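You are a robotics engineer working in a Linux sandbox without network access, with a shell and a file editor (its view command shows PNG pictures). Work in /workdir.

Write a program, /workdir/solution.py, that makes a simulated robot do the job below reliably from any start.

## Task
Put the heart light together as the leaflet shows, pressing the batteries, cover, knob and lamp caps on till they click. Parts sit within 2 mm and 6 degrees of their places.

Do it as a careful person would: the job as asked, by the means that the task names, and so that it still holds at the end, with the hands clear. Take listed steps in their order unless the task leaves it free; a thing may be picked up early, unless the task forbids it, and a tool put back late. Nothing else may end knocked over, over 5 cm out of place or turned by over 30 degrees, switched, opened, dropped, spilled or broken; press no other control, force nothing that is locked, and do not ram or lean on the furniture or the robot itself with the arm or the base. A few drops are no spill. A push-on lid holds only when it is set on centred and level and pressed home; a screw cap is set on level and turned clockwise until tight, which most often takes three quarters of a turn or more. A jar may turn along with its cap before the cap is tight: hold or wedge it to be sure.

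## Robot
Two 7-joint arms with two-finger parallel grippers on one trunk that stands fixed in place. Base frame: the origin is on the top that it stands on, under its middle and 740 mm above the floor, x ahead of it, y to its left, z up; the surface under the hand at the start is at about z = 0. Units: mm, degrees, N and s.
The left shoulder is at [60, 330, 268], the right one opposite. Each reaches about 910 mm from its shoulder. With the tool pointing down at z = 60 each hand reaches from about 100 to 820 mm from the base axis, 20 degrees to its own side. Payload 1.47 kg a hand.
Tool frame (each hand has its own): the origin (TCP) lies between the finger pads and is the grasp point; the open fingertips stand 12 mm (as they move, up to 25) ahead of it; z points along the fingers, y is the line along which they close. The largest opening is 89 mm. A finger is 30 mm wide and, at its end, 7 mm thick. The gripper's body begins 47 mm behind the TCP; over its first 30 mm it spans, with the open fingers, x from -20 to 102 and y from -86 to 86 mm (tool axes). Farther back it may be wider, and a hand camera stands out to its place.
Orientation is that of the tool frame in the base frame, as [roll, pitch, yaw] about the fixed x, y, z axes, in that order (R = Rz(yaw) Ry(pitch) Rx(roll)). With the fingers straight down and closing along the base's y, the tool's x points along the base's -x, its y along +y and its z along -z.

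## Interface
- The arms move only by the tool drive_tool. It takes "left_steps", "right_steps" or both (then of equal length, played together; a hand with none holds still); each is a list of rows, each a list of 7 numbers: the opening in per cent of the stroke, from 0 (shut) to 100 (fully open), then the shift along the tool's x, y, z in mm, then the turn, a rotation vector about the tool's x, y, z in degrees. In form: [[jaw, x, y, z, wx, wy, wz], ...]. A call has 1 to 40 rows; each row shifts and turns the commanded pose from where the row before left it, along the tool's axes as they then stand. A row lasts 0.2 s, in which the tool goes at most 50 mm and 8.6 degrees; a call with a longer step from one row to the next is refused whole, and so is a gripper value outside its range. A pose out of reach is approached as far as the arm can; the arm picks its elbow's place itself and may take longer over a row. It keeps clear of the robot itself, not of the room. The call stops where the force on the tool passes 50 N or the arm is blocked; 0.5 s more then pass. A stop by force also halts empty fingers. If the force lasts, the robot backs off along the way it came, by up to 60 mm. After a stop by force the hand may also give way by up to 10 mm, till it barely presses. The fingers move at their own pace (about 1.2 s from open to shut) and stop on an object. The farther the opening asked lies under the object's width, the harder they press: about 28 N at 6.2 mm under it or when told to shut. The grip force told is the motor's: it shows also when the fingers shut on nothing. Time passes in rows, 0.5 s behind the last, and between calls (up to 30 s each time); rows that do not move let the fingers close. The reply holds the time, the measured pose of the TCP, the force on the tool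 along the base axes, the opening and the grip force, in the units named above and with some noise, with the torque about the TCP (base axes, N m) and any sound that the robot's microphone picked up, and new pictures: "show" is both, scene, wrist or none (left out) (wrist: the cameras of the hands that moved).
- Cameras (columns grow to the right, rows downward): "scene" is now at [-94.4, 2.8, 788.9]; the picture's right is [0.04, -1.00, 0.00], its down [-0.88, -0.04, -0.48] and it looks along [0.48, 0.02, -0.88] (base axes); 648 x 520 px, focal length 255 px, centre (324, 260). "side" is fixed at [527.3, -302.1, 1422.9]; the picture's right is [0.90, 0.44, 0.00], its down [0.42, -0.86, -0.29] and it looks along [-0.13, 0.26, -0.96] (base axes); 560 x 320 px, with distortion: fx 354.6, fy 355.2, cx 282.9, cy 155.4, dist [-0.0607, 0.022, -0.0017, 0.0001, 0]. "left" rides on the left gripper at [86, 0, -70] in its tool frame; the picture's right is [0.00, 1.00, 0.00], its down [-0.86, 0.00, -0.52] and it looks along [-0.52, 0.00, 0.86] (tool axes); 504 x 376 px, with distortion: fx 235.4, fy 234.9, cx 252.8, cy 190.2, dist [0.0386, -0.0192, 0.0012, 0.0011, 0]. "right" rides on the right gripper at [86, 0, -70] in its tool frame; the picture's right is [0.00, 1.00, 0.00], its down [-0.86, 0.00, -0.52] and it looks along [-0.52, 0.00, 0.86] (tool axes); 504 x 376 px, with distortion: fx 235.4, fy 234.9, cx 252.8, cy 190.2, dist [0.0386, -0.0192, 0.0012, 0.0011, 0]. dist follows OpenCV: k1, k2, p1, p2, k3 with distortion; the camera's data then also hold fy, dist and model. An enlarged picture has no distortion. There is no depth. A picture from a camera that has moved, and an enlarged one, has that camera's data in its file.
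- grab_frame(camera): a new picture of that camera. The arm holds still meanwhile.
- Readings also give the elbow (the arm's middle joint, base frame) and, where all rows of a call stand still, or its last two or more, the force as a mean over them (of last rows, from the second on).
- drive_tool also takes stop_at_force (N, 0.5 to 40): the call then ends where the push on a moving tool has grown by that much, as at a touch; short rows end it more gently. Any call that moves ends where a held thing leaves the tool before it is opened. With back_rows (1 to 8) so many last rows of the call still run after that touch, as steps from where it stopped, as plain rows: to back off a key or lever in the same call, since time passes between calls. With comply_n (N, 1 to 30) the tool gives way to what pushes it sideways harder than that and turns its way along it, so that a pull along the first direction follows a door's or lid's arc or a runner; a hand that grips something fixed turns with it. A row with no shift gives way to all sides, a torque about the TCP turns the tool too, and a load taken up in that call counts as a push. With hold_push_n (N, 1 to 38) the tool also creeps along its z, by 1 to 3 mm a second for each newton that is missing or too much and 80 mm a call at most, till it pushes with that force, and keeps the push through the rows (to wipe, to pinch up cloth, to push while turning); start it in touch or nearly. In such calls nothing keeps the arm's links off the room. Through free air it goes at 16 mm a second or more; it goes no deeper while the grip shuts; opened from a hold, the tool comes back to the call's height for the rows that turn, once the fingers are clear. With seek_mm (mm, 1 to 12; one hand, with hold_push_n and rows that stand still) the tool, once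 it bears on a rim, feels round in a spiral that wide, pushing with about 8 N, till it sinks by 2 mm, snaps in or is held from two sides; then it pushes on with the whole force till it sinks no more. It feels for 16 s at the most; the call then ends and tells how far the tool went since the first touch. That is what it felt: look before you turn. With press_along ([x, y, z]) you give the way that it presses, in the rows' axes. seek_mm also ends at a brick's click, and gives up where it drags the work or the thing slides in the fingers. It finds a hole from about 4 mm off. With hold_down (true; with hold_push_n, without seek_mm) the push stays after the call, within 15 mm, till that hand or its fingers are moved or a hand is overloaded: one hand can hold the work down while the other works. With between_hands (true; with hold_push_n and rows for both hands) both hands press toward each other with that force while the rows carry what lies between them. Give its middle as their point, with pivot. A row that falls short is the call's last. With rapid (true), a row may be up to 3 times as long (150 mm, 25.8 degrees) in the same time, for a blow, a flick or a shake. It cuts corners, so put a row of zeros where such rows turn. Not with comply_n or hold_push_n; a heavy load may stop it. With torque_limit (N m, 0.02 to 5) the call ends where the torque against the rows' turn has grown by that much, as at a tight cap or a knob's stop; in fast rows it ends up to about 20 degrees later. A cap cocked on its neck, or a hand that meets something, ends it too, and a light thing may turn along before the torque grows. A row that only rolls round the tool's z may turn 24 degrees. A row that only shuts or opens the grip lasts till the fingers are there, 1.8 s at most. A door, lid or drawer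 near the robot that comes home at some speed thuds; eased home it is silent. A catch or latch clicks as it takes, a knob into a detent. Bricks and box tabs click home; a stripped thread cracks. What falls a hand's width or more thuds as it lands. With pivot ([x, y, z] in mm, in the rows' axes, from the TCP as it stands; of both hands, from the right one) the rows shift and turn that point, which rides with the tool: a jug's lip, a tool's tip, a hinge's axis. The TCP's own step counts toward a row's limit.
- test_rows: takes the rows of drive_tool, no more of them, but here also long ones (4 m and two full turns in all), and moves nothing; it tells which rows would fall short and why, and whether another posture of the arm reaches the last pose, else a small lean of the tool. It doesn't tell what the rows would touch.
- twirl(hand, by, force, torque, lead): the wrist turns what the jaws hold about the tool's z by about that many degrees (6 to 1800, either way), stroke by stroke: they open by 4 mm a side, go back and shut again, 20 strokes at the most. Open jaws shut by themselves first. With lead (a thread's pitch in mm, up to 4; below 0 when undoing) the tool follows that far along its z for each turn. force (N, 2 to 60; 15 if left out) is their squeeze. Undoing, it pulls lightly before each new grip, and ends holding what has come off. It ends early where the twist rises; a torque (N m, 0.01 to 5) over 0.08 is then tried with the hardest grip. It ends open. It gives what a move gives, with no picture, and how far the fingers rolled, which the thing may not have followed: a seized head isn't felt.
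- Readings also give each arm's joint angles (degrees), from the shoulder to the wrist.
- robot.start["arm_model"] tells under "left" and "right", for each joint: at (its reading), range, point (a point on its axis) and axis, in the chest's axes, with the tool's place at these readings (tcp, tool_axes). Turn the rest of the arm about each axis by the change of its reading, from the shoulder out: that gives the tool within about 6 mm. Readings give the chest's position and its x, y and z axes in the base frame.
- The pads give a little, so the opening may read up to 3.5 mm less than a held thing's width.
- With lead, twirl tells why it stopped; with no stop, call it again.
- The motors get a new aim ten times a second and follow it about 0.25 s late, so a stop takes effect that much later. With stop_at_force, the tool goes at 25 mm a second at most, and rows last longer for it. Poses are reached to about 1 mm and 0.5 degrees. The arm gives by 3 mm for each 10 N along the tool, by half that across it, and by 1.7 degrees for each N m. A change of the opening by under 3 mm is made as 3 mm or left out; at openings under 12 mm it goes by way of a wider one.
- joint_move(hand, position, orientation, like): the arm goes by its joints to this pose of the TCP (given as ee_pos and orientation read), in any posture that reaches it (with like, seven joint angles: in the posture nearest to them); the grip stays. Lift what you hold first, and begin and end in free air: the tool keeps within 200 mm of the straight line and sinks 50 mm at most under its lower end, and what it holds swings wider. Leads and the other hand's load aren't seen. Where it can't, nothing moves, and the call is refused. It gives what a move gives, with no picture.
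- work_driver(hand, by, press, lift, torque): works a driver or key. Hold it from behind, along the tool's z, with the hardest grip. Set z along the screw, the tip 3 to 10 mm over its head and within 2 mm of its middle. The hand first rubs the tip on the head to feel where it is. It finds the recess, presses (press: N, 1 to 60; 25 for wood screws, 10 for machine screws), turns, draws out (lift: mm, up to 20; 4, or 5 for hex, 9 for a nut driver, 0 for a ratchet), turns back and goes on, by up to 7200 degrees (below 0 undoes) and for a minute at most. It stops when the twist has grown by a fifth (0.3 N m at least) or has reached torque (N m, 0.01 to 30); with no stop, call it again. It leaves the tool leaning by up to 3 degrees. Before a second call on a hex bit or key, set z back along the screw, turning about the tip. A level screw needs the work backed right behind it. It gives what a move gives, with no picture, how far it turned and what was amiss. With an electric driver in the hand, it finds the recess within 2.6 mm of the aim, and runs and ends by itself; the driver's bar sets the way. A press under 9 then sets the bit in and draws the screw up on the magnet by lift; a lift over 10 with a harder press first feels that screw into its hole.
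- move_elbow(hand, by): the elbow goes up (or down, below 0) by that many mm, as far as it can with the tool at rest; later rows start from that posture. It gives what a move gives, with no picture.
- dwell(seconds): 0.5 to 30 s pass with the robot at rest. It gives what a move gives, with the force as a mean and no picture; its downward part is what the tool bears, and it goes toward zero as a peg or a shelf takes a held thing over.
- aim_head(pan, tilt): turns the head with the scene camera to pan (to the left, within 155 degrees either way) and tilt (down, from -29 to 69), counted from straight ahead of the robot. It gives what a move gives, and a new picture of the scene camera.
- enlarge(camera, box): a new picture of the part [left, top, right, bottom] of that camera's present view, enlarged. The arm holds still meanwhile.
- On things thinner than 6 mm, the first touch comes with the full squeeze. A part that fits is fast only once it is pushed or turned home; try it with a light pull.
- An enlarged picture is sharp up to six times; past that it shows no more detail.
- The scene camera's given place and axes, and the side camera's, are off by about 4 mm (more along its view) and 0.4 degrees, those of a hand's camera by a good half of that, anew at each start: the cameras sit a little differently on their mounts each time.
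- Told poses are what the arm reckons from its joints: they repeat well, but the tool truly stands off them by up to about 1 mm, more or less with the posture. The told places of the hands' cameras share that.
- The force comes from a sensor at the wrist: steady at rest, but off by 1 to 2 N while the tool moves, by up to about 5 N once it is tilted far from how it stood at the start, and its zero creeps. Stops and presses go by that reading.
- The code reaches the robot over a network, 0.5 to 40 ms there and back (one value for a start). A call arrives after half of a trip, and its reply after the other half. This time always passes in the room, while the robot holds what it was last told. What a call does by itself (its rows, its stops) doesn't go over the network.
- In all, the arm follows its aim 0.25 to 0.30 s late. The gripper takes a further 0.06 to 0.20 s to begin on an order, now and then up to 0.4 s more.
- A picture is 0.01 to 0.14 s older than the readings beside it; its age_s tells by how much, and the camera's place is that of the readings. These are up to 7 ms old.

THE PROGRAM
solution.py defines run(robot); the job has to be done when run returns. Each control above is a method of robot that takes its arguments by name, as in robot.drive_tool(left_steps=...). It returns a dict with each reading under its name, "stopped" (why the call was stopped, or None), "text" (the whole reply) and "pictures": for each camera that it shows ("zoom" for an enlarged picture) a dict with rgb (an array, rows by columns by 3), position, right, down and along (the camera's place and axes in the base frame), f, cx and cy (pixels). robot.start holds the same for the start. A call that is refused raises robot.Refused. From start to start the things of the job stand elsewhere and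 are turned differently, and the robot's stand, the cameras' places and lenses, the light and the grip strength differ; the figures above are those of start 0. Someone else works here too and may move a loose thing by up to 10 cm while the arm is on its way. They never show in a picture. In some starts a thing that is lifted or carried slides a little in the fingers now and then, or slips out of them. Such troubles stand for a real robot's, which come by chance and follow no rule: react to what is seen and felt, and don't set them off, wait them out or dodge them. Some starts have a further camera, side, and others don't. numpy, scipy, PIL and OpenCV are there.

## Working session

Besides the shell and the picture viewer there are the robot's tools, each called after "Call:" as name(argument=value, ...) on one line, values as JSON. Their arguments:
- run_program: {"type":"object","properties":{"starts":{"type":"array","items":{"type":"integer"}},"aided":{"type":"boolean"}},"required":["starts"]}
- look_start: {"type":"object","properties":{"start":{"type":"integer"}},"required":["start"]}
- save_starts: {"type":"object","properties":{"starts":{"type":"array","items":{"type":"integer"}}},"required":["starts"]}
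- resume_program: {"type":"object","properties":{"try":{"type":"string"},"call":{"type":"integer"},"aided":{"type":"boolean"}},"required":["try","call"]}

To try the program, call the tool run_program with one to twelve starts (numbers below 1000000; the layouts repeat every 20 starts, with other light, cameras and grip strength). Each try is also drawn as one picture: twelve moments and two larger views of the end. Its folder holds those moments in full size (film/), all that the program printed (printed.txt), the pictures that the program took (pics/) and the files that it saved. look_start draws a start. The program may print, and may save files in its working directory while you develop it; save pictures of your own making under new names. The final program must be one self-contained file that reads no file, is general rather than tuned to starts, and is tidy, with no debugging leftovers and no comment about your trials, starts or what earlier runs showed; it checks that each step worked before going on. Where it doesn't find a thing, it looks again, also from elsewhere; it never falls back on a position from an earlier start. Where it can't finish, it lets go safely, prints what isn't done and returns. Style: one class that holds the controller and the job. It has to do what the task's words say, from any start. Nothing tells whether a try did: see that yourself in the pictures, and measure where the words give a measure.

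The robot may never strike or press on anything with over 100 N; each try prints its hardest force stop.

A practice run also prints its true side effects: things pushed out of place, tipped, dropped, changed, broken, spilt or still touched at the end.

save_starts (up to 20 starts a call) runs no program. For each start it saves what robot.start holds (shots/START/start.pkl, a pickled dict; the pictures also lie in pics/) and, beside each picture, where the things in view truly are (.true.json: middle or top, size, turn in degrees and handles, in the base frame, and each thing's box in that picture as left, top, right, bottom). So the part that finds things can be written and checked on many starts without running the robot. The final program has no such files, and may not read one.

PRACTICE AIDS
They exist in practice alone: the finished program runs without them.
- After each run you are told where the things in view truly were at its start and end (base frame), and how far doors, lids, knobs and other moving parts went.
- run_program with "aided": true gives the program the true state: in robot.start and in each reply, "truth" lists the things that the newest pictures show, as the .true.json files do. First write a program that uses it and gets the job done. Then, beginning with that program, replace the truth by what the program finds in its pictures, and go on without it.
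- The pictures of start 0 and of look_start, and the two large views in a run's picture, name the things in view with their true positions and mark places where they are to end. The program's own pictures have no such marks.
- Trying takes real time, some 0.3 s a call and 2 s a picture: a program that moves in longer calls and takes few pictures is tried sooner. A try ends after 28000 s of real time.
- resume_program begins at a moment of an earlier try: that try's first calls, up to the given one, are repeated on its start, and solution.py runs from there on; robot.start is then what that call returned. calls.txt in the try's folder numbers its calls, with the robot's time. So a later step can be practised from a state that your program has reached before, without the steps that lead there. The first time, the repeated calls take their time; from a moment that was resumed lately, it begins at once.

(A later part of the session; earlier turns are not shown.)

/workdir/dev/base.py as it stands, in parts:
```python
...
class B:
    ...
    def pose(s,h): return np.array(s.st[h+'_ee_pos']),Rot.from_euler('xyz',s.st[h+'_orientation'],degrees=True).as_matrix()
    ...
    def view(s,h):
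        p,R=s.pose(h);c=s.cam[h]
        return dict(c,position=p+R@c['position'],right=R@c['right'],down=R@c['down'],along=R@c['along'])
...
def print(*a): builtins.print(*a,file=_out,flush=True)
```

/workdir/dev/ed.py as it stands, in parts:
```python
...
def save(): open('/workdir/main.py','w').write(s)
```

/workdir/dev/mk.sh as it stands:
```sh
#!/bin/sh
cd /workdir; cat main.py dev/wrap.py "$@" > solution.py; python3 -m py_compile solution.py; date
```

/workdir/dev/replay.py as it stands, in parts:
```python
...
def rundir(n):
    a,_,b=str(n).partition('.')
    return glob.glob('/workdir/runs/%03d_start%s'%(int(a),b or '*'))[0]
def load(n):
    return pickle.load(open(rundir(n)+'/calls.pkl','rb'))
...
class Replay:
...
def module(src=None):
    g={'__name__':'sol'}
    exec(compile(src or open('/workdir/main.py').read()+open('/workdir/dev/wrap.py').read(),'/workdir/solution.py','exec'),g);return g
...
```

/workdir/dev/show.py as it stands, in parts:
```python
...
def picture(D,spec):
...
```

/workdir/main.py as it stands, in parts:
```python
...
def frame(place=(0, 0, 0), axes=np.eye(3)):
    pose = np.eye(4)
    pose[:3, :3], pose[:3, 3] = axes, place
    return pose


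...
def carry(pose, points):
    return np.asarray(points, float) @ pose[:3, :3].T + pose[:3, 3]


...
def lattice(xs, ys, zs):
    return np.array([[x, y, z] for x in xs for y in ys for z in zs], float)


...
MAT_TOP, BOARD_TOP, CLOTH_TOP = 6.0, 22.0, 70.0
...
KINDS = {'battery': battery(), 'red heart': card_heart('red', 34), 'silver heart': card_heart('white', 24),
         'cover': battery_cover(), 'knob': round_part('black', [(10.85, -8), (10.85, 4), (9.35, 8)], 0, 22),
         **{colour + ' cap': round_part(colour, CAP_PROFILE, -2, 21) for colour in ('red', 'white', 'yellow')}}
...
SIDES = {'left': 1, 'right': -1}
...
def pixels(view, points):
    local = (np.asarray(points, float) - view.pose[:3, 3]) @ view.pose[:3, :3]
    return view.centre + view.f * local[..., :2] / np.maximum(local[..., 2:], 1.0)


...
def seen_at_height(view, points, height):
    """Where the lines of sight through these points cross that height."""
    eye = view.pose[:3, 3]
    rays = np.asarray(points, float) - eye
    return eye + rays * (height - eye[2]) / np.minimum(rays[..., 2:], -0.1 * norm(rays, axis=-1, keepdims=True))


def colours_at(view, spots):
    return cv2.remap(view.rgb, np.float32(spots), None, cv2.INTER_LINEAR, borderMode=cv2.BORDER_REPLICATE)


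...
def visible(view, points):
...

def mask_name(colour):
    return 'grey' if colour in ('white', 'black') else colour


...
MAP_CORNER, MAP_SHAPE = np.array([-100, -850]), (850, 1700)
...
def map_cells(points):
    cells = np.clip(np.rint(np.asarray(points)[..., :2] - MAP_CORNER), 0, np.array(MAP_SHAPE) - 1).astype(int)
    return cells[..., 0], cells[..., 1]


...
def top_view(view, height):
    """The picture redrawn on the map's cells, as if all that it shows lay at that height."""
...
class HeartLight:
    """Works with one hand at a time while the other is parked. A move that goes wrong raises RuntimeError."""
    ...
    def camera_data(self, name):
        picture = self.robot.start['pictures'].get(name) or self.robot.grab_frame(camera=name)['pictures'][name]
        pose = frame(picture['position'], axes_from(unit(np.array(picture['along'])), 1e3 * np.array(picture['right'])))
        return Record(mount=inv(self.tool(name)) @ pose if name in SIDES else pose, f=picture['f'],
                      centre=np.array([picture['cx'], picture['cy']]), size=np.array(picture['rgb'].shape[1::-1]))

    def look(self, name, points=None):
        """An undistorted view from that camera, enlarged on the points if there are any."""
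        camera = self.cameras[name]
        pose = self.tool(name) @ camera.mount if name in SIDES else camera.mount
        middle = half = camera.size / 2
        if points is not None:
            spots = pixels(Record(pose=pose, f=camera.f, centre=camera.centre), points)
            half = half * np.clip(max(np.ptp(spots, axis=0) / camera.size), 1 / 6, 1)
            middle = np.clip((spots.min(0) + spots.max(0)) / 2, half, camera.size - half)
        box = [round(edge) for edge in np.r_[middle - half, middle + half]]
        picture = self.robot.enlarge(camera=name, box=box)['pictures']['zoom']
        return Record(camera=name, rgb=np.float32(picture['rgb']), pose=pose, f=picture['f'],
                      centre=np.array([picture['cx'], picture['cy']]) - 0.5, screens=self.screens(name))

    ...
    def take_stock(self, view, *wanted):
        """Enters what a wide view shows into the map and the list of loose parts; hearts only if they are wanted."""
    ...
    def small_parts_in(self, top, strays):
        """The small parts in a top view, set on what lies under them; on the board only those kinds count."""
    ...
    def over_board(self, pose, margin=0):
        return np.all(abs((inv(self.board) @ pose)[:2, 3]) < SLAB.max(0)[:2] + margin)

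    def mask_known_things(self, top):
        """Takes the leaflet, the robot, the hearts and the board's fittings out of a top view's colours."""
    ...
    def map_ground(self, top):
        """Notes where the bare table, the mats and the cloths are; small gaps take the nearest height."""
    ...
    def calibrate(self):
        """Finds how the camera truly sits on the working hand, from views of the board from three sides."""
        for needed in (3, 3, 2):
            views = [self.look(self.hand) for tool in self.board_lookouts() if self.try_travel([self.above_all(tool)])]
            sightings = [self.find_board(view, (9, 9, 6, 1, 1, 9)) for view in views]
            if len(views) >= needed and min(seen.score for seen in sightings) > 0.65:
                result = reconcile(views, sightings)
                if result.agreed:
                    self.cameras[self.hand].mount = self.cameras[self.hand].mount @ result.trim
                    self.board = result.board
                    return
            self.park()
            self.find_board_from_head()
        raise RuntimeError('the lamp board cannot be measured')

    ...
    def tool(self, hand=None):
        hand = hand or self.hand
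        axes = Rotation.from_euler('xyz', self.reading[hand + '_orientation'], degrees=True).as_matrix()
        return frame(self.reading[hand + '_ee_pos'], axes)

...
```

View /workdir/v/a.png

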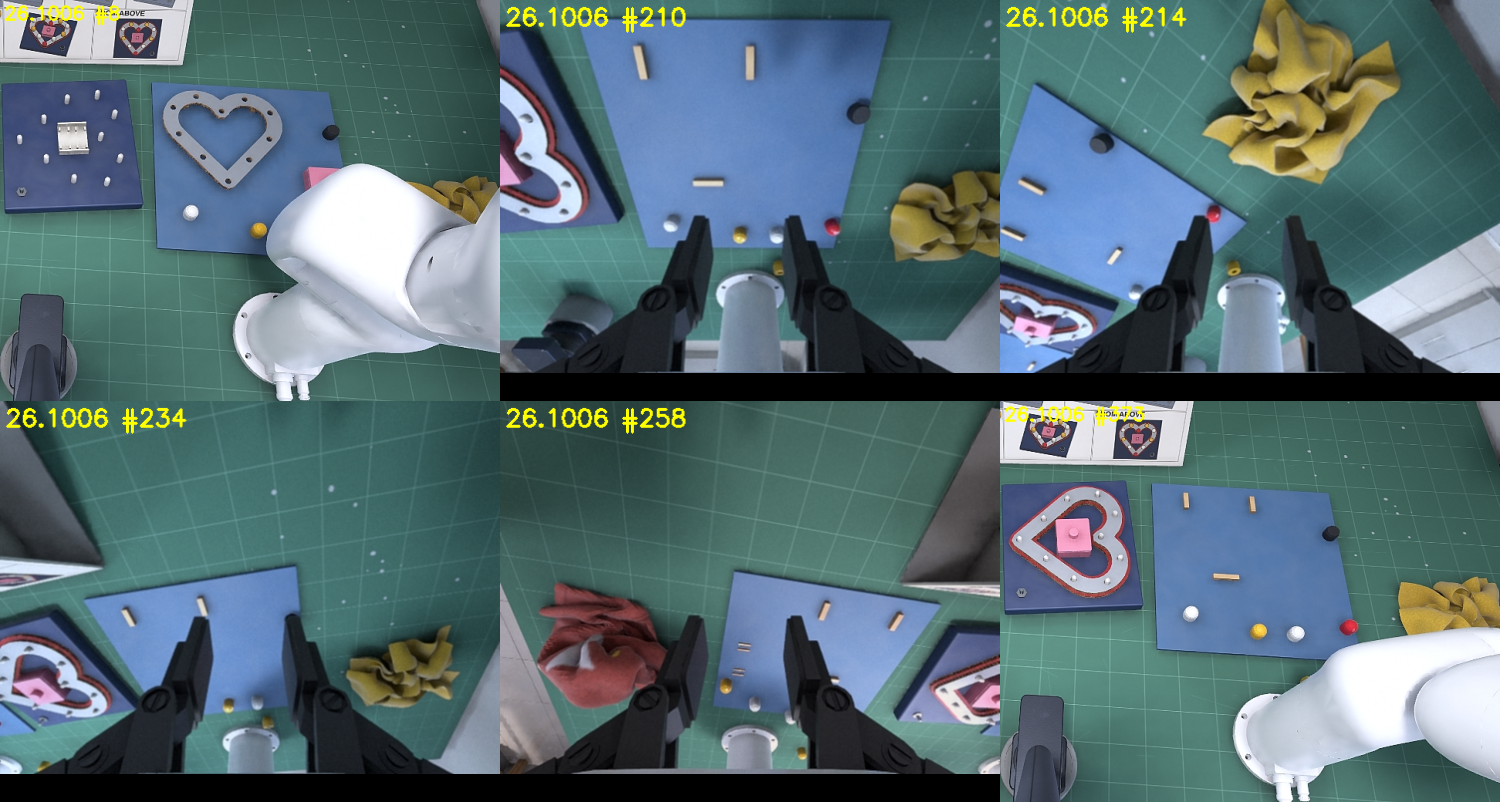

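```bash
cd /workdir; cat dev/replay.py | head -40; cat dev/stock.py; du -sh runs; df -h . | tail -1
```

```text
"""python3 dev/replay.py RUNDIR : replays recorded calls through the current main.py; load(run) gives the data."""
import sys,pickle,glob,cv2,numpy as np
def rundir(n):
    a,_,b=str(n).partition('.')
    return glob.glob('/workdir/runs/%03d_start%s'%(int(a),b or '*'))[0]
def load(n):
    return pickle.load(open(rundir(n)+'/calls.pkl','rb'))
class End(BaseException): pass
class Replay:
    class Refused(Exception): pass
    def __init__(s,n,upto=10**9): s.start,s.calls=load(n);s.i=0;s.upto=upto
    def __getattr__(s,name):
        def call(**k):
            if s.i>=min(len(s.calls),s.upto): raise End('end of record')
            while name!='test_rows' and s.calls[s.i][0]=='test_rows': s.i+=1
            n,a,r=s.calls[s.i]
            if name=='test_rows' and n!=name: return dict(text='every row is in reach')
            if n!=name: raise End('diverged at %d: %s vs %s'%(s.i+1,name,n))
            s.i+=1
            if isinstance(r,str): raise s.Refused(r)
            return dict(r,pictures={c:dict(p,rgb=cv2.imdecode(p['rgb'],1)) for c,p in r['pictures'].items()})
        return call
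def module(src=None):
    g={'__name__':'sol'}
    exec(compile(src or open('/workdir/main.py').read()+open('/workdir/dev/wrap.py').read(),'/workdir/solution.py','exec'),g);return g
if __name__=='__main__':
    g=module()
    try: g['run'](Replay(sys.argv[1],*map(int,sys.argv[2:])))
    except End as e: print(e)
"""dev/stock.py RUN.START from to : what the current take_stock finds on the board in an old run's wide views"""
import sys,io,contextlib,copy,numpy as np
sys.path.insert(0,'/workdir/dev');sys.path.insert(0,'/workdir')
from replay import *
import main
from multiprocessing import Pool
def one(a):
    run,lo,hi=a[0],int(a[1]),int(a[2]);out=[]
    g=module(open(rundir(run)+'/solution.py').read());H=g['HeartLight'];t0=H.take_stock
    def ts(self,view,*w):
        if lo<=view.n<=hi and view.camera!='scene':
            J=main.HeartLight.__new__(main.HeartLight);J.__dict__.update(self.__dict__);J.ground=self.ground.copy()
            J.loose=[p for p in self.loose if 'heart' in p.name];J.take_stock(view)
            f=['%s(%d,%d,%d)%.1f'%(p.name[:3],*p.pose[:3,3],p.doubt) for p in J.loose if p.pose[2,3]>25 and 'heart' not in p.name]
            out.append('%d:%s'%(view.n,'+'.join(f)) if f else '.')
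        return t0(self,view,*w)
    H.take_stock=ts
    with contextlib.redirect_stdout(io.StringIO()):
        try: g['run'](Replay(run,hi+1))
        except End as e: pass
    print(run,' '.join(out),flush=True)
if __name__=='__main__':
    A=sys.argv[1:];Pool(2,maxtasksperchild=1).map(one,[A[i:i+3] for i in range(0,len(A),3)],1)
9.3G	runs
/dev/vda        252G   14G   68G  17% /
```

```bash
cd /workdir && cat > dev/cast.py <<'EOF'
"""dev/cast.py : saves all take_stock views (with the job's state and the truth) of runs to dev/stocks/"""
import sys,io,os,contextlib,copy,numpy as np
sys.path.insert(0,'/workdir/dev');sys.path.insert(0,'/workdir')
from replay import *
import main
from multiprocessing import Pool
def one(run):
    if os.path.exists('/workdir/dev/stocks/%s.pkl'%run): return 0
    out=[];cal=[]
    g=module(open(rundir(run)+'/solution.py').read());H=g['HeartLight'];t0=H.take_stock;f0=H.find_board
    R=Replay(run)
    def pack(view): return dict(vars(view),rgb=cv2.imencode('.png',np.uint8(view.rgb))[1])
    def ts(self,view,*w):
        out.append(dict(view=pack(view),wanted=w,board=self.board.copy(),leaflet=self.leaflet,fitted=list(self.fitted),
                        hearts=[copy.deepcopy(p) for p in self.loose if 'heart' in p.name],truth=R.calls[view.n-1][2].get('truth')))
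        return t0(self,view,*w)
    def fb(self,view,*a):
        r=f0(self,view,*a)
        if not self.fitted and r.score>.3: cal.append(dict(view=pack(view),pose=r.pose))
        return r
    H.take_stock=ts;H.find_board=fb
    with contextlib.redirect_stdout(io.StringIO()):
        try: g['run'](R)
        except End as e: pass
        except Exception as e: pass
    pickle.dump((out,cal),open('/workdir/dev/stocks/%s.pkl'%run,'wb'));return len(out)
if __name__=='__main__':
    os.makedirs('/workdir/dev/stocks',exist_ok=True)
    runs=['%s.%s'%(a,d.split('start')[1]) for a in sys.argv[1:] for d in glob.glob('/workdir/runs/%03d_*'%int(a))]
    print(Pool(2,maxtasksperchild=1).map(one,runs,1))
EOF
timeout 570 python3 dev/cast.py 26; ls dev/stocks
```

```text
[50, 76, 25, 28, 33, 20, 22, 19, 22, 21, 36, 26]
26.1002.pkl
26.1004.pkl
26.1006.pkl
26.1008.pkl
26.1011.pkl
26.1013.pkl
26.1015.pkl
26.74.pkl
26.78.pkl
26.82.pkl
26.85.pkl
26.95.pkl
```

```bash
cd /workdir; timeout 1700 python3 dev/cast.py 25 23 22 19; ls dev/stocks | wc -l
```

```text
Still running in the background as job /tmp/bash_jobs.1000/79592c147fff (pid 10740).
```

```bash
cd /workdir && cat > dev/det.py <<'EOF'
"""dev/det.py [pattern] : detection rates of the current main.py on dev/stocks"""
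import sys,glob,pickle,os,collections,cv2,numpy as np
sys.path.insert(0,'/workdir')
import main
from main import *
from multiprocessing import Pool
NAMES={'orange battery':'battery','pink battery cover':'cover','black knob':'knob','red lamp cap':'red cap','white lamp cap':'white cap','yellow lamp cap':'yellow cap'}
def unpack(v): return Record(**dict(v,rgb=np.float32(cv2.imdecode(v['rgb'],1))))
def at(view,pts):
    pts=pts[visible(view,pts)]
    return np.median(colours_at(view,pixels(view,pts)[None])[0],0) if len(pts)>3 else None
def refs(cal):
    w=collections.defaultdict(list);n=collections.defaultdict(list)
    for c in cal:
        v=unpack(c['view'])
        a=at(v,carry(c['pose'],lattice(range(-10,11,2),range(-14,26,2),(25,))));b=at(v,carry(c['pose'],lattice(range(-100,101,10),range(-90,91,10),(22,))))
        if a is not None: w[v.camera].append(a)
        if b is not None: n[v.camera].append(b)
    return {k:np.mean(x,0) for k,x in w.items()},{k:np.mean(x,0) for k,x in n.items()}
MODE=os.environ.get('WB','')
def one(f):
    out,cal=pickle.load(open(f,'rb'));run=os.path.basename(f)[:-4];W,N=refs(cal);res=[];false=[]
    for e in out[:40]:
        if not e['truth']: continue
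        v=unpack(e['view'])
        if MODE=='w' and v.camera in W: v.rgb=np.float32(v.rgb*W[v.camera][1]/W[v.camera]*eval(os.environ.get('T','1')))
        if MODE=='n' and v.camera in N: v.rgb=np.float32(v.rgb*N[v.camera][1]/N[v.camera]*eval(os.environ.get('T','1')))
        if MODE=='f': v.rgb=main.balanced(v.rgb)
        J=HeartLight.__new__(HeartLight);J.board,J.leaflet,J.fitted,J.loose,J.strays=e['board'],e['leaflet'],e['fitted'],list(e['hearts']),set()
        J.ground=np.full(MAP_SHAPE,MAT_TOP,np.float32)
        if not e['hearts'] and not e['fitted']: J.take_stock(v,'red heart','silver heart');J.loose=[p for p in J.loose if 'heart' in p.name]
        top=top_view(v,MAT_TOP);J.mask_known_things(top);J.map_ground(top);found=list(J.small_parts_in(top,set()))
        seen=np.zeros(MAP_SHAPE,np.uint8);seen[top.window]=top.seen
        T=[t for t in e['truth'] if t['name'] in NAMES]
        for t in T:
            c=np.array(t['centre']);name=NAMES[t['name']]
            if J.over_board(frame(c)): continue
            r=KINDS[name].radius+4
            if not seen[map_cells(seen_at_height(v,c+lattice((-r,0,r),(-r,0,r),(0,)),6))].all(): continue
            hit=[p for p in found if norm(p.pose[:2,3]-c[:2])<20]
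            res.append((run,v.camera,v.n,name,any(p.name==name for p in hit),[p.name for p in hit],at(v,c+lattice((-3,0,3),(-3,0,3),(0,))),c))
        false+=[(run,v.camera,v.n,p.name,p.doubt,p.pose[:3,3]) for p in found if not any(norm(p.pose[:2,3]-t['centre'][:2])<20 and NAMES[t['name']]==p.name for t in T)]
    return run,W,N,res,false
if __name__=='__main__':
    R=Pool(2).map(one,sorted(glob.glob('/workdir/dev/stocks/%s.pkl'%(sys.argv[1] if len(sys.argv)>1 else '*'))),1)
    pickle.dump(R,open('/workdir/dev/det_%s.pkl'%MODE,'wb'))
    res=[x for r in R for x in r[3]];false=[x for r in R for x in r[4]]
    for name in NAMES.values():
        print('%-11s'%name,*['%s %d/%d'%(cam,sum(x[4] for x in s),len(s)) for cam in('scene','hand') for s in [[x for x in res if x[3]==name and (x[1]=='scene')==(cam=='scene')]]],'false',sum(x[3]==name for x in false),'undoubted',sum(x[3]==name and x[4]==0 for x in false))
EOF
sleep 500; cat /tmp/bash_jobs.1000/79592c147fff/stdout; ls dev/stocks | wc -l
```

```text
54
```

```bash
cd /workdir && cat /tmp/bash_jobs.1000/79592c147fff/stdout; time timeout 560 python3 dev/det.py; cat > dev/q3.py <<'EOF'
import pickle,numpy as np,cv2,sys
R=pickle.load(open('/workdir/dev/det_%s.pkl'%(sys.argv[1] if len(sys.argv)>1 else ''),'rb'))
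rows=[]
for run,W,N,res,false in R:
    for cam in W:
        s=[x for x in res if x[1]==cam]
        miss={}
        for x in s:
            if not x[4]: miss[x[3]]='%d/%d'%(sum(not y[4] for y in s if y[3]==x[3]),sum(y[3]==x[3] for y in s))
        rows.append((W[cam][2]/W[cam][0],'%-8s %-5s W %s r/g %.2f b/g %.2f | N r/g %.2f b/g %.2f  %d/%d %s'%(run,cam,W[cam].astype(int),W[cam][0]/W[cam][1],W[cam][2]/W[cam][1],N[cam][0]/N[cam][1],N[cam][2]/N[cam][1],sum(not x[4] for x in s),len(s),miss)))
rows.sort()
for r in rows[:12]+rows[len(rows)//2-2:len(rows)//2+2]+rows[-14:]: print('%.2f'%r[0],r[1])
EOF
python3 dev/q3.py
```

```text
[27, 19, 32, 21, 25, 20, 23, 22, 25, 22, 45, 25, 27, 24, 28, 24, 22, 25, 28, 26, 25, 18, 27, 24, 24, 38, 22, 34, 19, 27, 36, 21, 45, 20, 24, 28, 47, 18, 25, 33, 37, 26, 42, 31, 23, 21, 23, 20]
60
battery     scene 93/121 hand 178/185 false 1 undoubted 1
cover       scene 32/61 hand 65/66 false 3 undoubted 0
knob        scene 46/61 hand 118/137 false 141 undoubted 40
red cap     scene 87/121 hand 282/300 false 40 undoubted 1
white cap   scene 182/240 hand 782/809 false 322 undoubted 36
yellow cap  scene 130/199 hand 813/827 false 418 undoubted 254
0.94 22.86    left  W [248 239 234] r/g 1.04 b/g 0.98 | N r/g 0.93 b/g 1.38  0/16 {}
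0.94 25.90    left  W [240 231 226] r/g 1.04 b/g 0.98 | N r/g 0.92 b/g 1.39  0/14 {}
0.94 25.99    left  W [254 247 240] r/g 1.03 b/g 0.97 | N r/g 0.93 b/g 1.36  0/13 {}
0.95 23.80    scene W [235 222 223] r/g 1.06 b/g 1.00 | N r/g 0.91 b/g 1.50  5/13 {'white cap': '3/4', 'yellow cap': '1/3', 'red cap': '1/2'}
0.95 23.83    scene W [254 246 241] r/g 1.03 b/g 0.98 | N r/g 0.89 b/g 1.46  3/13 {'battery': '1/2', 'white cap': '1/4', 'yellow cap': '1/3'}
0.95 25.98    scene W [237 228 226] r/g 1.04 b/g 0.99 | N r/g 0.89 b/g 1.46  3/13 {'battery': '1/2', 'white cap': '1/4', 'yellow cap': '1/3'}
0.95 26.1011  left  W [250 241 239] r/g 1.04 b/g 0.99 | N r/g 0.93 b/g 1.39  0/12 {}
0.96 22.72    scene W [246 237 235] r/g 1.04 b/g 0.99 | N r/g 0.88 b/g 1.48  2/13 {'battery': '1/2', 'red cap': '1/2'}
0.97 26.1006  left  W [238 232 230] r/g 1.03 b/g 0.99 | N r/g 0.92 b/g 1.38  0/41 {}
0.97 25.1006  left  W [238 232 230] r/g 1.03 b/g 0.99 | N r/g 0.92 b/g 1.39  0/11 {}
0.97 22.79    left  W [237 234 229] r/g 1.01 b/g 0.98 | N r/g 0.90 b/g 1.36  0/19 {}
0.97 23.1006  left  W [238 231 230] r/g 1.03 b/g 0.99 | N r/g 0.92 b/g 1.40  0/17 {}
1.01 26.85    left  W [247 248 249] r/g 1.00 b/g 1.01 | N r/g 0.87 b/g 1.42  0/5 {}
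1.01 25.97    scene W [252 255 255] r/g 0.99 b/g 1.00 | N r/g 0.81 b/g 1.57  6/13 {'white cap': '2/4', 'yellow cap': '1/3', 'cover': '1/1', 'knob': '1/1', 'red cap': '1/2'}
1.01 22.71    left  W [217 216 220] r/g 1.00 b/g 1.02 | N r/g 0.90 b/g 1.44  0/12 {}
1.01 23.1001  left  W [237 238 240] r/g 0.99 b/g 1.01 | N r/g 0.88 b/g 1.42  0/7 {}
1.07 19.41    right W [219 230 235] r/g 0.95 b/g 1.02 | N r/g 0.82 b/g 1.49  3/57 {'knob': '3/5'}
1.07 19.42    scene W [238 254 255] r/g 0.94 b/g 1.00 | N r/g 0.79 b/g 1.59  7/13 {'battery': '1/2', 'red cap': '2/2', 'yellow cap': '2/4', 'cover': '1/1', 'knob': '1/1'}
1.07 26.78    scene W [235 241 252] r/g 0.97 b/g 1.05 | N r/g 0.81 b/g 1.55  4/13 {'battery': '1/2', 'white cap': '1/4', 'yellow cap': '1/3', 'knob': '1/1'}
1.07 23.78    scene W [235 241 252] r/g 0.97 b/g 1.05 | N r/g 0.82 b/g 1.55  3/13 {'white cap': '1/4', 'yellow cap': '1/3', 'knob': '1/1'}
1.08 22.71    scene W [235 250 254] r/g 0.94 b/g 1.02 | N r/g 0.81 b/g 1.57  4/13 {'battery': '1/2', 'knob': '1/1', 'white cap': '1/4', 'yellow cap': '1/3'}
1.08 25.91    left  W [234 248 253] r/g 0.94 b/g 1.02 | N r/g 0.82 b/g 1.48  0/4 {}
1.09 19.31    right W [222 233 241] r/g 0.95 b/g 1.03 | N r/g 0.83 b/g 1.47  0/23 {}
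1.09 26.1006  right W [227 243 248] r/g 0.94 b/g 1.02 | N r/g 0.82 b/g 1.48  13/27 {'knob': '10/10', 'red cap': '3/3'}
1.09 25.1006  right W [227 243 248] r/g 0.94 b/g 1.02 | N r/g 0.82 b/g 1.49  4/31 {'knob': '2/4', 'red cap': '2/4'}
1.10 19.32    right W [221 232 242] r/g 0.95 b/g 1.04 | N r/g 0.83 b/g 1.49  0/20 {}
1.10 23.84    left  W [221 233 243] r/g 0.95 b/g 1.04 | N r/g 0.84 b/g 1.48  0/15 {}
1.10 23.1006  right W [231 246 254] r/g 0.94 b/g 1.03 | N r/g 0.82 b/g 1.49  2/22 {'red cap': '2/5'}
1.13 22.69    right W [194 205 220] r/g 0.94 b/g 1.07 | N r/g 0.82 b/g 1.50  0/20 {}
1.16 19.31    left  W [214 233 249] r/g 0.91 b/g 1.07 | N r/g 0.80 b/g 1.49  0/8 {}
real	2m21.047s
user	4m28.732s
sys	0m6.267s
```

```bash
cd /workdir; cat > dev/q4.py <<'EOF'
import pickle,numpy as np,cv2,sys,collections
np.set_printoptions(precision=2,suppress=True,linewidth=200)
R=pickle.load(open('/workdir/dev/det_%s.pkl'%(sys.argv[1] if len(sys.argv)>1 else ''),'rb'))
hsv=lambda c:cv2.cvtColor(np.float32([[c]]),cv2.COLOR_RGB2HSV)[0,0]
for name in ('knob','red cap','cover','white cap','battery','yellow cap'):
    for cam in ('scene','hand'):
        s=[x for r in R for x in r[3] if x[3]==name and (x[1]=='scene')==(cam=='scene') and x[6] is not None]
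        H=np.array([hsv(x[6]) for x in s if x[4]])
        if name=='red cap': H[:,0]=(H[:,0]+180)%360-180
        print(name,cam,'hits hue',np.percentile(H[:,0],[0,5,50,95,100]).round(),'sat',np.percentile(H[:,1],[0,5,50,95,100]))
        m=[x for x in s if not x[4] and (cam=='hand' or hsv(x[6])[1]>.2)]
        print('   miss',' '.join('%s#%d(%d,%.2f,%d)%s'%(x[0],x[2],*hsv(x[6]),''.join(n[0] for n in x[5])) for x in m[:27]))
EOF
python3 dev/q4.py
```

```text
knob scene hits hue [202. 213. 225. 239. 242.] sat [0.1  0.12 0.2  0.43 0.5 ]
   miss 19.35#8(222,0.41,35) 19.42#8(180,0.41,96) 22.71#8(217,0.27,54) 23.78#8(174,0.39,95) 23.85#8(223,0.44,29) 25.97#8(219,0.24,60) 26.1004#8(167,0.35,94) 26.1008#8(224,0.35,45) 26.78#8(174,0.39,95) 26.85#8(223,0.44,29)
knob hand hits hue [215. 217. 227. 243. 287.] sat [0.04 0.06 0.15 0.25 0.28]
   miss 19.41#89(213,0.27,45) 19.41#92(221,0.22,72) 19.41#95(218,0.25,91) 22.81#603(225,0.16,102)w 22.81#608(227,0.14,118)w 22.81#681(222,0.12,113) 22.81#693(215,0.12,122) 25.1006#153(217,0.34,47) 25.1006#185(219,0.27,68) 26.1006#138(220,0.30,49) 26.1006#166(219,0.26,78) 26.1006#171(220,0.25,59) 26.1006#206(220,0.27,67) 26.1006#210(218,0.26,73) 26.1006#214(220,0.22,93) 26.1006#224(220,0.31,60) 26.1006#227(218,0.26,82) 26.1006#231(217,0.23,96) 26.1006#237(213,0.31,47)
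red cap scene hits hue [-138.  -13.   -6.    3.  174.] sat [0.13 0.31 0.73 0.78 0.82]
   miss 23.76#7(205,0.21,184) 25.96#7(204,0.24,177) 26.1004#8(170,0.31,66)
red cap hand hits hue [-10.  -8.  -6.  -5.  -4.] sat [0.55 0.64 0.72 0.77 0.81]
   miss 19.33#69(345,0.35,166) 22.70#66(353,0.54,162) 22.73#66(349,0.32,211) 22.73#122(352,0.61,242) 22.73#149(350,0.67,144) 22.81#562(353,0.70,147) 22.81#660(354,0.56,253) 22.81#660(355,0.70,225) 22.81#681(353,0.71,182) 22.81#693(353,0.72,194) 23.1006#184(351,0.65,139) 23.1006#259(353,0.77,205) 25.1006#185(352,0.72,158) 25.1006#190(352,0.72,187) 25.93#149(349,0.67,108) 26.1006#166(351,0.71,170) 26.1006#171(351,0.72,203) 26.1006#206(347,0.66,117)
cover scene hits hue [238. 328. 335. 341. 341.] sat [0.14 0.37 0.42 0.48 0.48]
   miss 
cover hand hits hue [320. 322. 331. 336. 337.] sat [0.29 0.31 0.37 0.45 0.51]
   miss 25.91#176(336,0.37,221)
white cap scene hits hue [  0. 180. 222. 296. 352.] sat [0.   0.   0.05 0.23 0.54]
   miss 19.35#8(218,0.26,178) 19.41#8(220,0.20,191) 19.46#7(218,0.28,163) 22.73#7(221,0.27,190) 22.77#7(216,0.28,166) 22.86#7(219,0.27,212) 23.1006#7(218,0.23,201) 23.75#8(216,0.28,218) 23.78#7(220,0.29,204) 25.1006#7(217,0.23,200) 25.93#7(218,0.21,159) 25.95#8(219,0.20,176) 25.97#7(216,0.32,218) 26.1006#7(218,0.24,200) 26.1013#7(222,0.29,121) 26.78#7(220,0.28,206) 26.95#8(219,0.20,177)
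white cap hand hits hue [  0. 179. 223. 285. 358.] sat [0.   0.   0.06 0.16 0.23]
   miss 22.72#64(231,0.05,239)k 22.81#603(227,0.05,232) 22.81#603(217,0.08,172) 22.81#603(207,0.00,254) 22.81#608(252,0.00,255) 22.81#608(221,0.09,197) 22.81#608(0,0.00,255) 22.81#612(63,0.00,255) 22.81#612(227,0.06,228) 22.81#627(203,0.06,254) 22.81#632(220,0.13,151) 22.81#632(223,0.06,198) 22.81#655(224,0.08,194) 22.81#655(219,0.09,175) 22.81#660(300,0.00,255) 22.81#660(217,0.10,195) 22.81#660(120,0.00,254) 22.81#664(221,0.09,183) 22.81#681(212,0.09,247) 22.81#681(221,0.06,226) 22.81#693(204,0.03,254) 22.81#693(219,0.06,242) 25.91#152(240,0.00,254)k 25.98#149(319,0.00,254)k 26.1002#134(293,0.00,254)k 26.1002#413(298,0.00,254) 26.1013#203(195,0.01,254)k
battery scene hits hue [  2.  15.  23. 249. 329.] sat [0.07 0.13 0.6  0.75 0.76]
   miss 19.42#7(218,0.54,154) 22.69#7(219,0.25,174) 22.70#7(221,0.23,179) 22.71#7(216,0.20,173) 22.72#7(48,0.25,110) 25.89#7(218,0.24,209) 25.90#7(220,0.24,180) 26.78#7(171,0.36,100)
battery hand hits hue [14. 18. 23. 26. 29.] sat [0.38 0.46 0.61 0.73 0.77]
   miss 22.81#603(330,0.39,132)c 22.81#608(331,0.29,239)c 22.81#632(328,0.37,107) 22.81#655(333,0.31,225) 22.81#660(333,0.36,210) 22.81#660(323,0.24,254) 25.96#63(33,0.59,253)
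yellow cap scene hits hue [ 24.  38.  45.  59. 227.] sat [0.04 0.35 0.67 0.79 0.8 ]
   miss 19.42#7(217,0.27,225) 19.54#7(215,0.26,187) 22.68#7(219,0.24,235) 22.68#8(55,0.61,250) 22.69#8(218,0.21,173) 22.71#8(44,0.38,172) 22.74#7(43,0.56,165) 22.82#7(221,0.22,174) 23.1002#7(219,0.25,176) 23.94#7(226,0.21,184) 25.89#8(28,0.26,219) 25.90#8(43,0.76,239) 25.91#8(38,0.42,210) 26.1002#7(220,0.24,176) 26.1008#7(219,0.25,193) 26.1008#8(217,0.26,186) 26.74#7(43,0.56,165) 26.82#7(221,0.22,174)
yellow cap hand hits hue [34. 41. 45. 52. 60.] sat [0.39 0.56 0.7  0.77 0.85]
   miss 19.33#530(52,0.42,237) 19.42#544(59,0.35,254) 22.81#562(59,0.44,254) 22.81#603(43,0.71,165) 22.81#608(42,0.70,189) 22.81#612(43,0.75,207) 22.81#632(44,0.67,139) 22.81#660(54,0.61,254) 22.81#678(52,0.53,241) 23.80#200(50,0.53,248) 25.96#273(44,0.59,221) 25.96#438(53,0.55,244) 25.98#358(60,0.52,254) 26.74#420(51,0.45,223)
```

```bash
cd /workdir && rm -f dev/stocks/22.81.pkl; python3 - <<'EOF'
import pickle
R=[r for r in pickle.load(open('/workdir/dev/det_.pkl','rb')) if r[0]!='22.81']
res=[x for r in R for x in r[3]];false=[x for r in R for x in r[4]]
for name in ('battery','cover','knob','red cap','white cap','yellow cap'):
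    print('%-11s'%name,*['%s %d/%d'%(cam,sum(x[4] for x in s),len(s)) for cam in('scene','hand') for s in [[x for x in res if x[3]==name and (x[1]=='scene')==(cam=='scene')]]],'false',sum(x[3]==name for x in false),'undoubted',sum(x[3]==name and x[4]==0 for x in false))
import numpy as np
for cam in ('scene','left','right'):
    N=np.array([r[2][cam]/r[2][cam][1] for r in R]);print(cam,N.mean(0).round(3),N.std(0).round(3))
EOF
WB=n T='np.array([0.87,1,1.43])' timeout 280 python3 dev/det.py; echo; WB=n T='np.array([0.89,1,1.41])' timeout 280 python3 dev/det.py
```

```text
battery     scene 92/119 hand 174/175 false 1 undoubted 1
cover       scene 31/60 hand 64/65 false 3 undoubted 0
knob        scene 45/60 hand 116/131 false 138 undoubted 40
red cap     scene 86/119 hand 274/287 false 37 undoubted 1
white cap   scene 180/236 hand 768/774 false 311 undoubted 34
yellow cap  scene 128/196 hand 793/800 false 410 undoubted 249
scene [0.85  1.    1.523] [0.024 0.    0.03 ]
left [0.883 1.    1.419] [0.028 0.    0.034]
right [0.87  1.    1.438] [0.025 0.    0.03 ]
battery     scene 93/119 hand 171/175 false 0 undoubted 0
cover       scene 32/60 hand 63/65 false 5 undoubted 0
knob        scene 53/60 hand 131/131 false 120 undoubted 23
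red cap     scene 87/119 hand 279/287 false 37 undoubted 1
white cap   scene 180/236 hand 770/774 false 345 undoubted 60
yellow cap  scene 128/196 hand 792/800 false 405 undoubted 252

battery     scene 93/119 hand 173/175 false 0 undoubted 0
cover       scene 14/60 hand 64/65 false 7 undoubted 0
knob        scene 54/60 hand 131/131 false 136 undoubted 29
red cap     scene 87/119 hand 283/287 false 41 undoubted 1
white cap   scene 180/236 hand 767/774 false 356 undoubted 61
yellow cap  scene 128/196 hand 796/800 false 405 undoubted 255
```

```bash
cd /workdir && cat > e_tmp.py <<'EOF'
from dev.ed import *
rep('''def mask_name(colour):''', '''def colour_gains(view, board):
    """The factors for red, green and blue that take out a camera's colour cast, going by the board's navy blue."""
    points = carry(board, lattice(range(-100, 101, 10), range(-90, 91, 10), (BOARD_TOP,)))
    navy = np.median(colours_at(view, pixels(view, points[visible(view, points)])[None])[0], 0)
    return np.clip(navy[1] / navy * (0.885, 1, 1.42), 0.85, 1.15)


def mask_name(colour):''')
rep('''        return Record(mount=inv(self.tool(name)) @ pose if name in SIDES else pose, f=picture['f'],
''', '''        return Record(mount=inv(self.tool(name)) @ pose if name in SIDES else pose, f=picture['f'], gains=np.ones(3),
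''')
rep('''rgb=np.float32(picture['rgb']), pose=pose''', '''rgb=np.float32(picture['rgb'] * camera.gains), pose=pose''')
rep('''        """Finds how the camera truly sits on the working hand, from views of the board from three sides."""
''', '''        """Finds the working hand's camera's true place and colour cast, from views of the board from three sides."""
        camera = self.cameras[self.hand]
''')
rep('''                    self.cameras[self.hand].mount = self.cameras[self.hand].mount @ result.trim
                    self.board = result.board
''', '''                    self.board, camera.mount = result.board, camera.mount @ result.trim
                    camera.gains = np.mean([colour_gains(view, self.board) for view in views], 0)
''')
save()
EOF
python3 e_tmp.py && sh dev/mk.sh && awk 'length>120' main.py; cat > dev/q5.py <<'EOF'
import sys;sys.path.insert(0,'/workdir/dev')
from det import *
for r in ('26.1006','19.31','22.86'):
    out,cal=pickle.load(open('/workdir/dev/stocks/%s.pkl'%r,'rb'))
    print(r,[(c['view']['camera'][0],colour_gains(unpack(c['view']),c['pose']).round(2).tolist()) for c in cal[1:]])
EOF
python3 dev/q5.py; timeout 200 python3 dev/replay.py 26.1006 70 | tail -5 | cut -c1-200
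```

```text
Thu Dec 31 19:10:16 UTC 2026
26.1006 [('r', [1.06, 1.0, 0.99]), ('r', [1.07, 1.0, 0.97]), ('r', [1.14, 1.0, 0.9]), ('l', [0.97, 1.0, 1.04]), ('l', [0.94, 1.0, 1.07]), ('l', [0.99, 1.0, 0.96])]
19.31 [('r', [1.05, 1.0, 0.99]), ('r', [1.06, 1.0, 0.99]), ('r', [1.1, 1.0, 0.93]), ('l', [1.09, 1.0, 0.97]), ('l', [1.09, 1.0, 0.97]), ('l', [1.14, 1.0, 0.91])]
22.86 [('r', [1.0, 1.0, 1.02]), ('r', [1.01, 1.0, 0.98]), ('r', [1.07, 1.0, 0.94]), ('l', [0.96, 1.0, 1.04]), ('l', [0.93, 1.0, 1.07]), ('l', [0.99, 1.0, 0.97])]
      #43 71.2 drive l  [332.7, 419.8, 42.5] [180.0, 0.2, -24.7] F [-0.1, 0.4, 0.1] w 10.4 28.1 q [-152, 16, 128, 164, -28, 28, -23] 
      #45 72.3 drive l  [332.4, 419.9, 72.5] [179.8, 0.6, -24.7] F [0.0, 0.1, -0.3] w 10.4 28.2 q [-155, 24, 131, 163, -30, 38, -20] 
battery: the arm was stopped on its way; looking again.
real 7.416338920593262 cpu 7.270974147
diverged at 44: drive_tool vs enlarge
```

```bash
cd /workdir && rm -f e_tmp.py && cp main.py solution.py && cp main.py dev/main_027.py && python3 -c "import solution; print(solution.run)" && grep -n -i "truth\|open(\|pickle\|debug" solution.py
```

```text
<function run at 0x7f43d850fd80>
```

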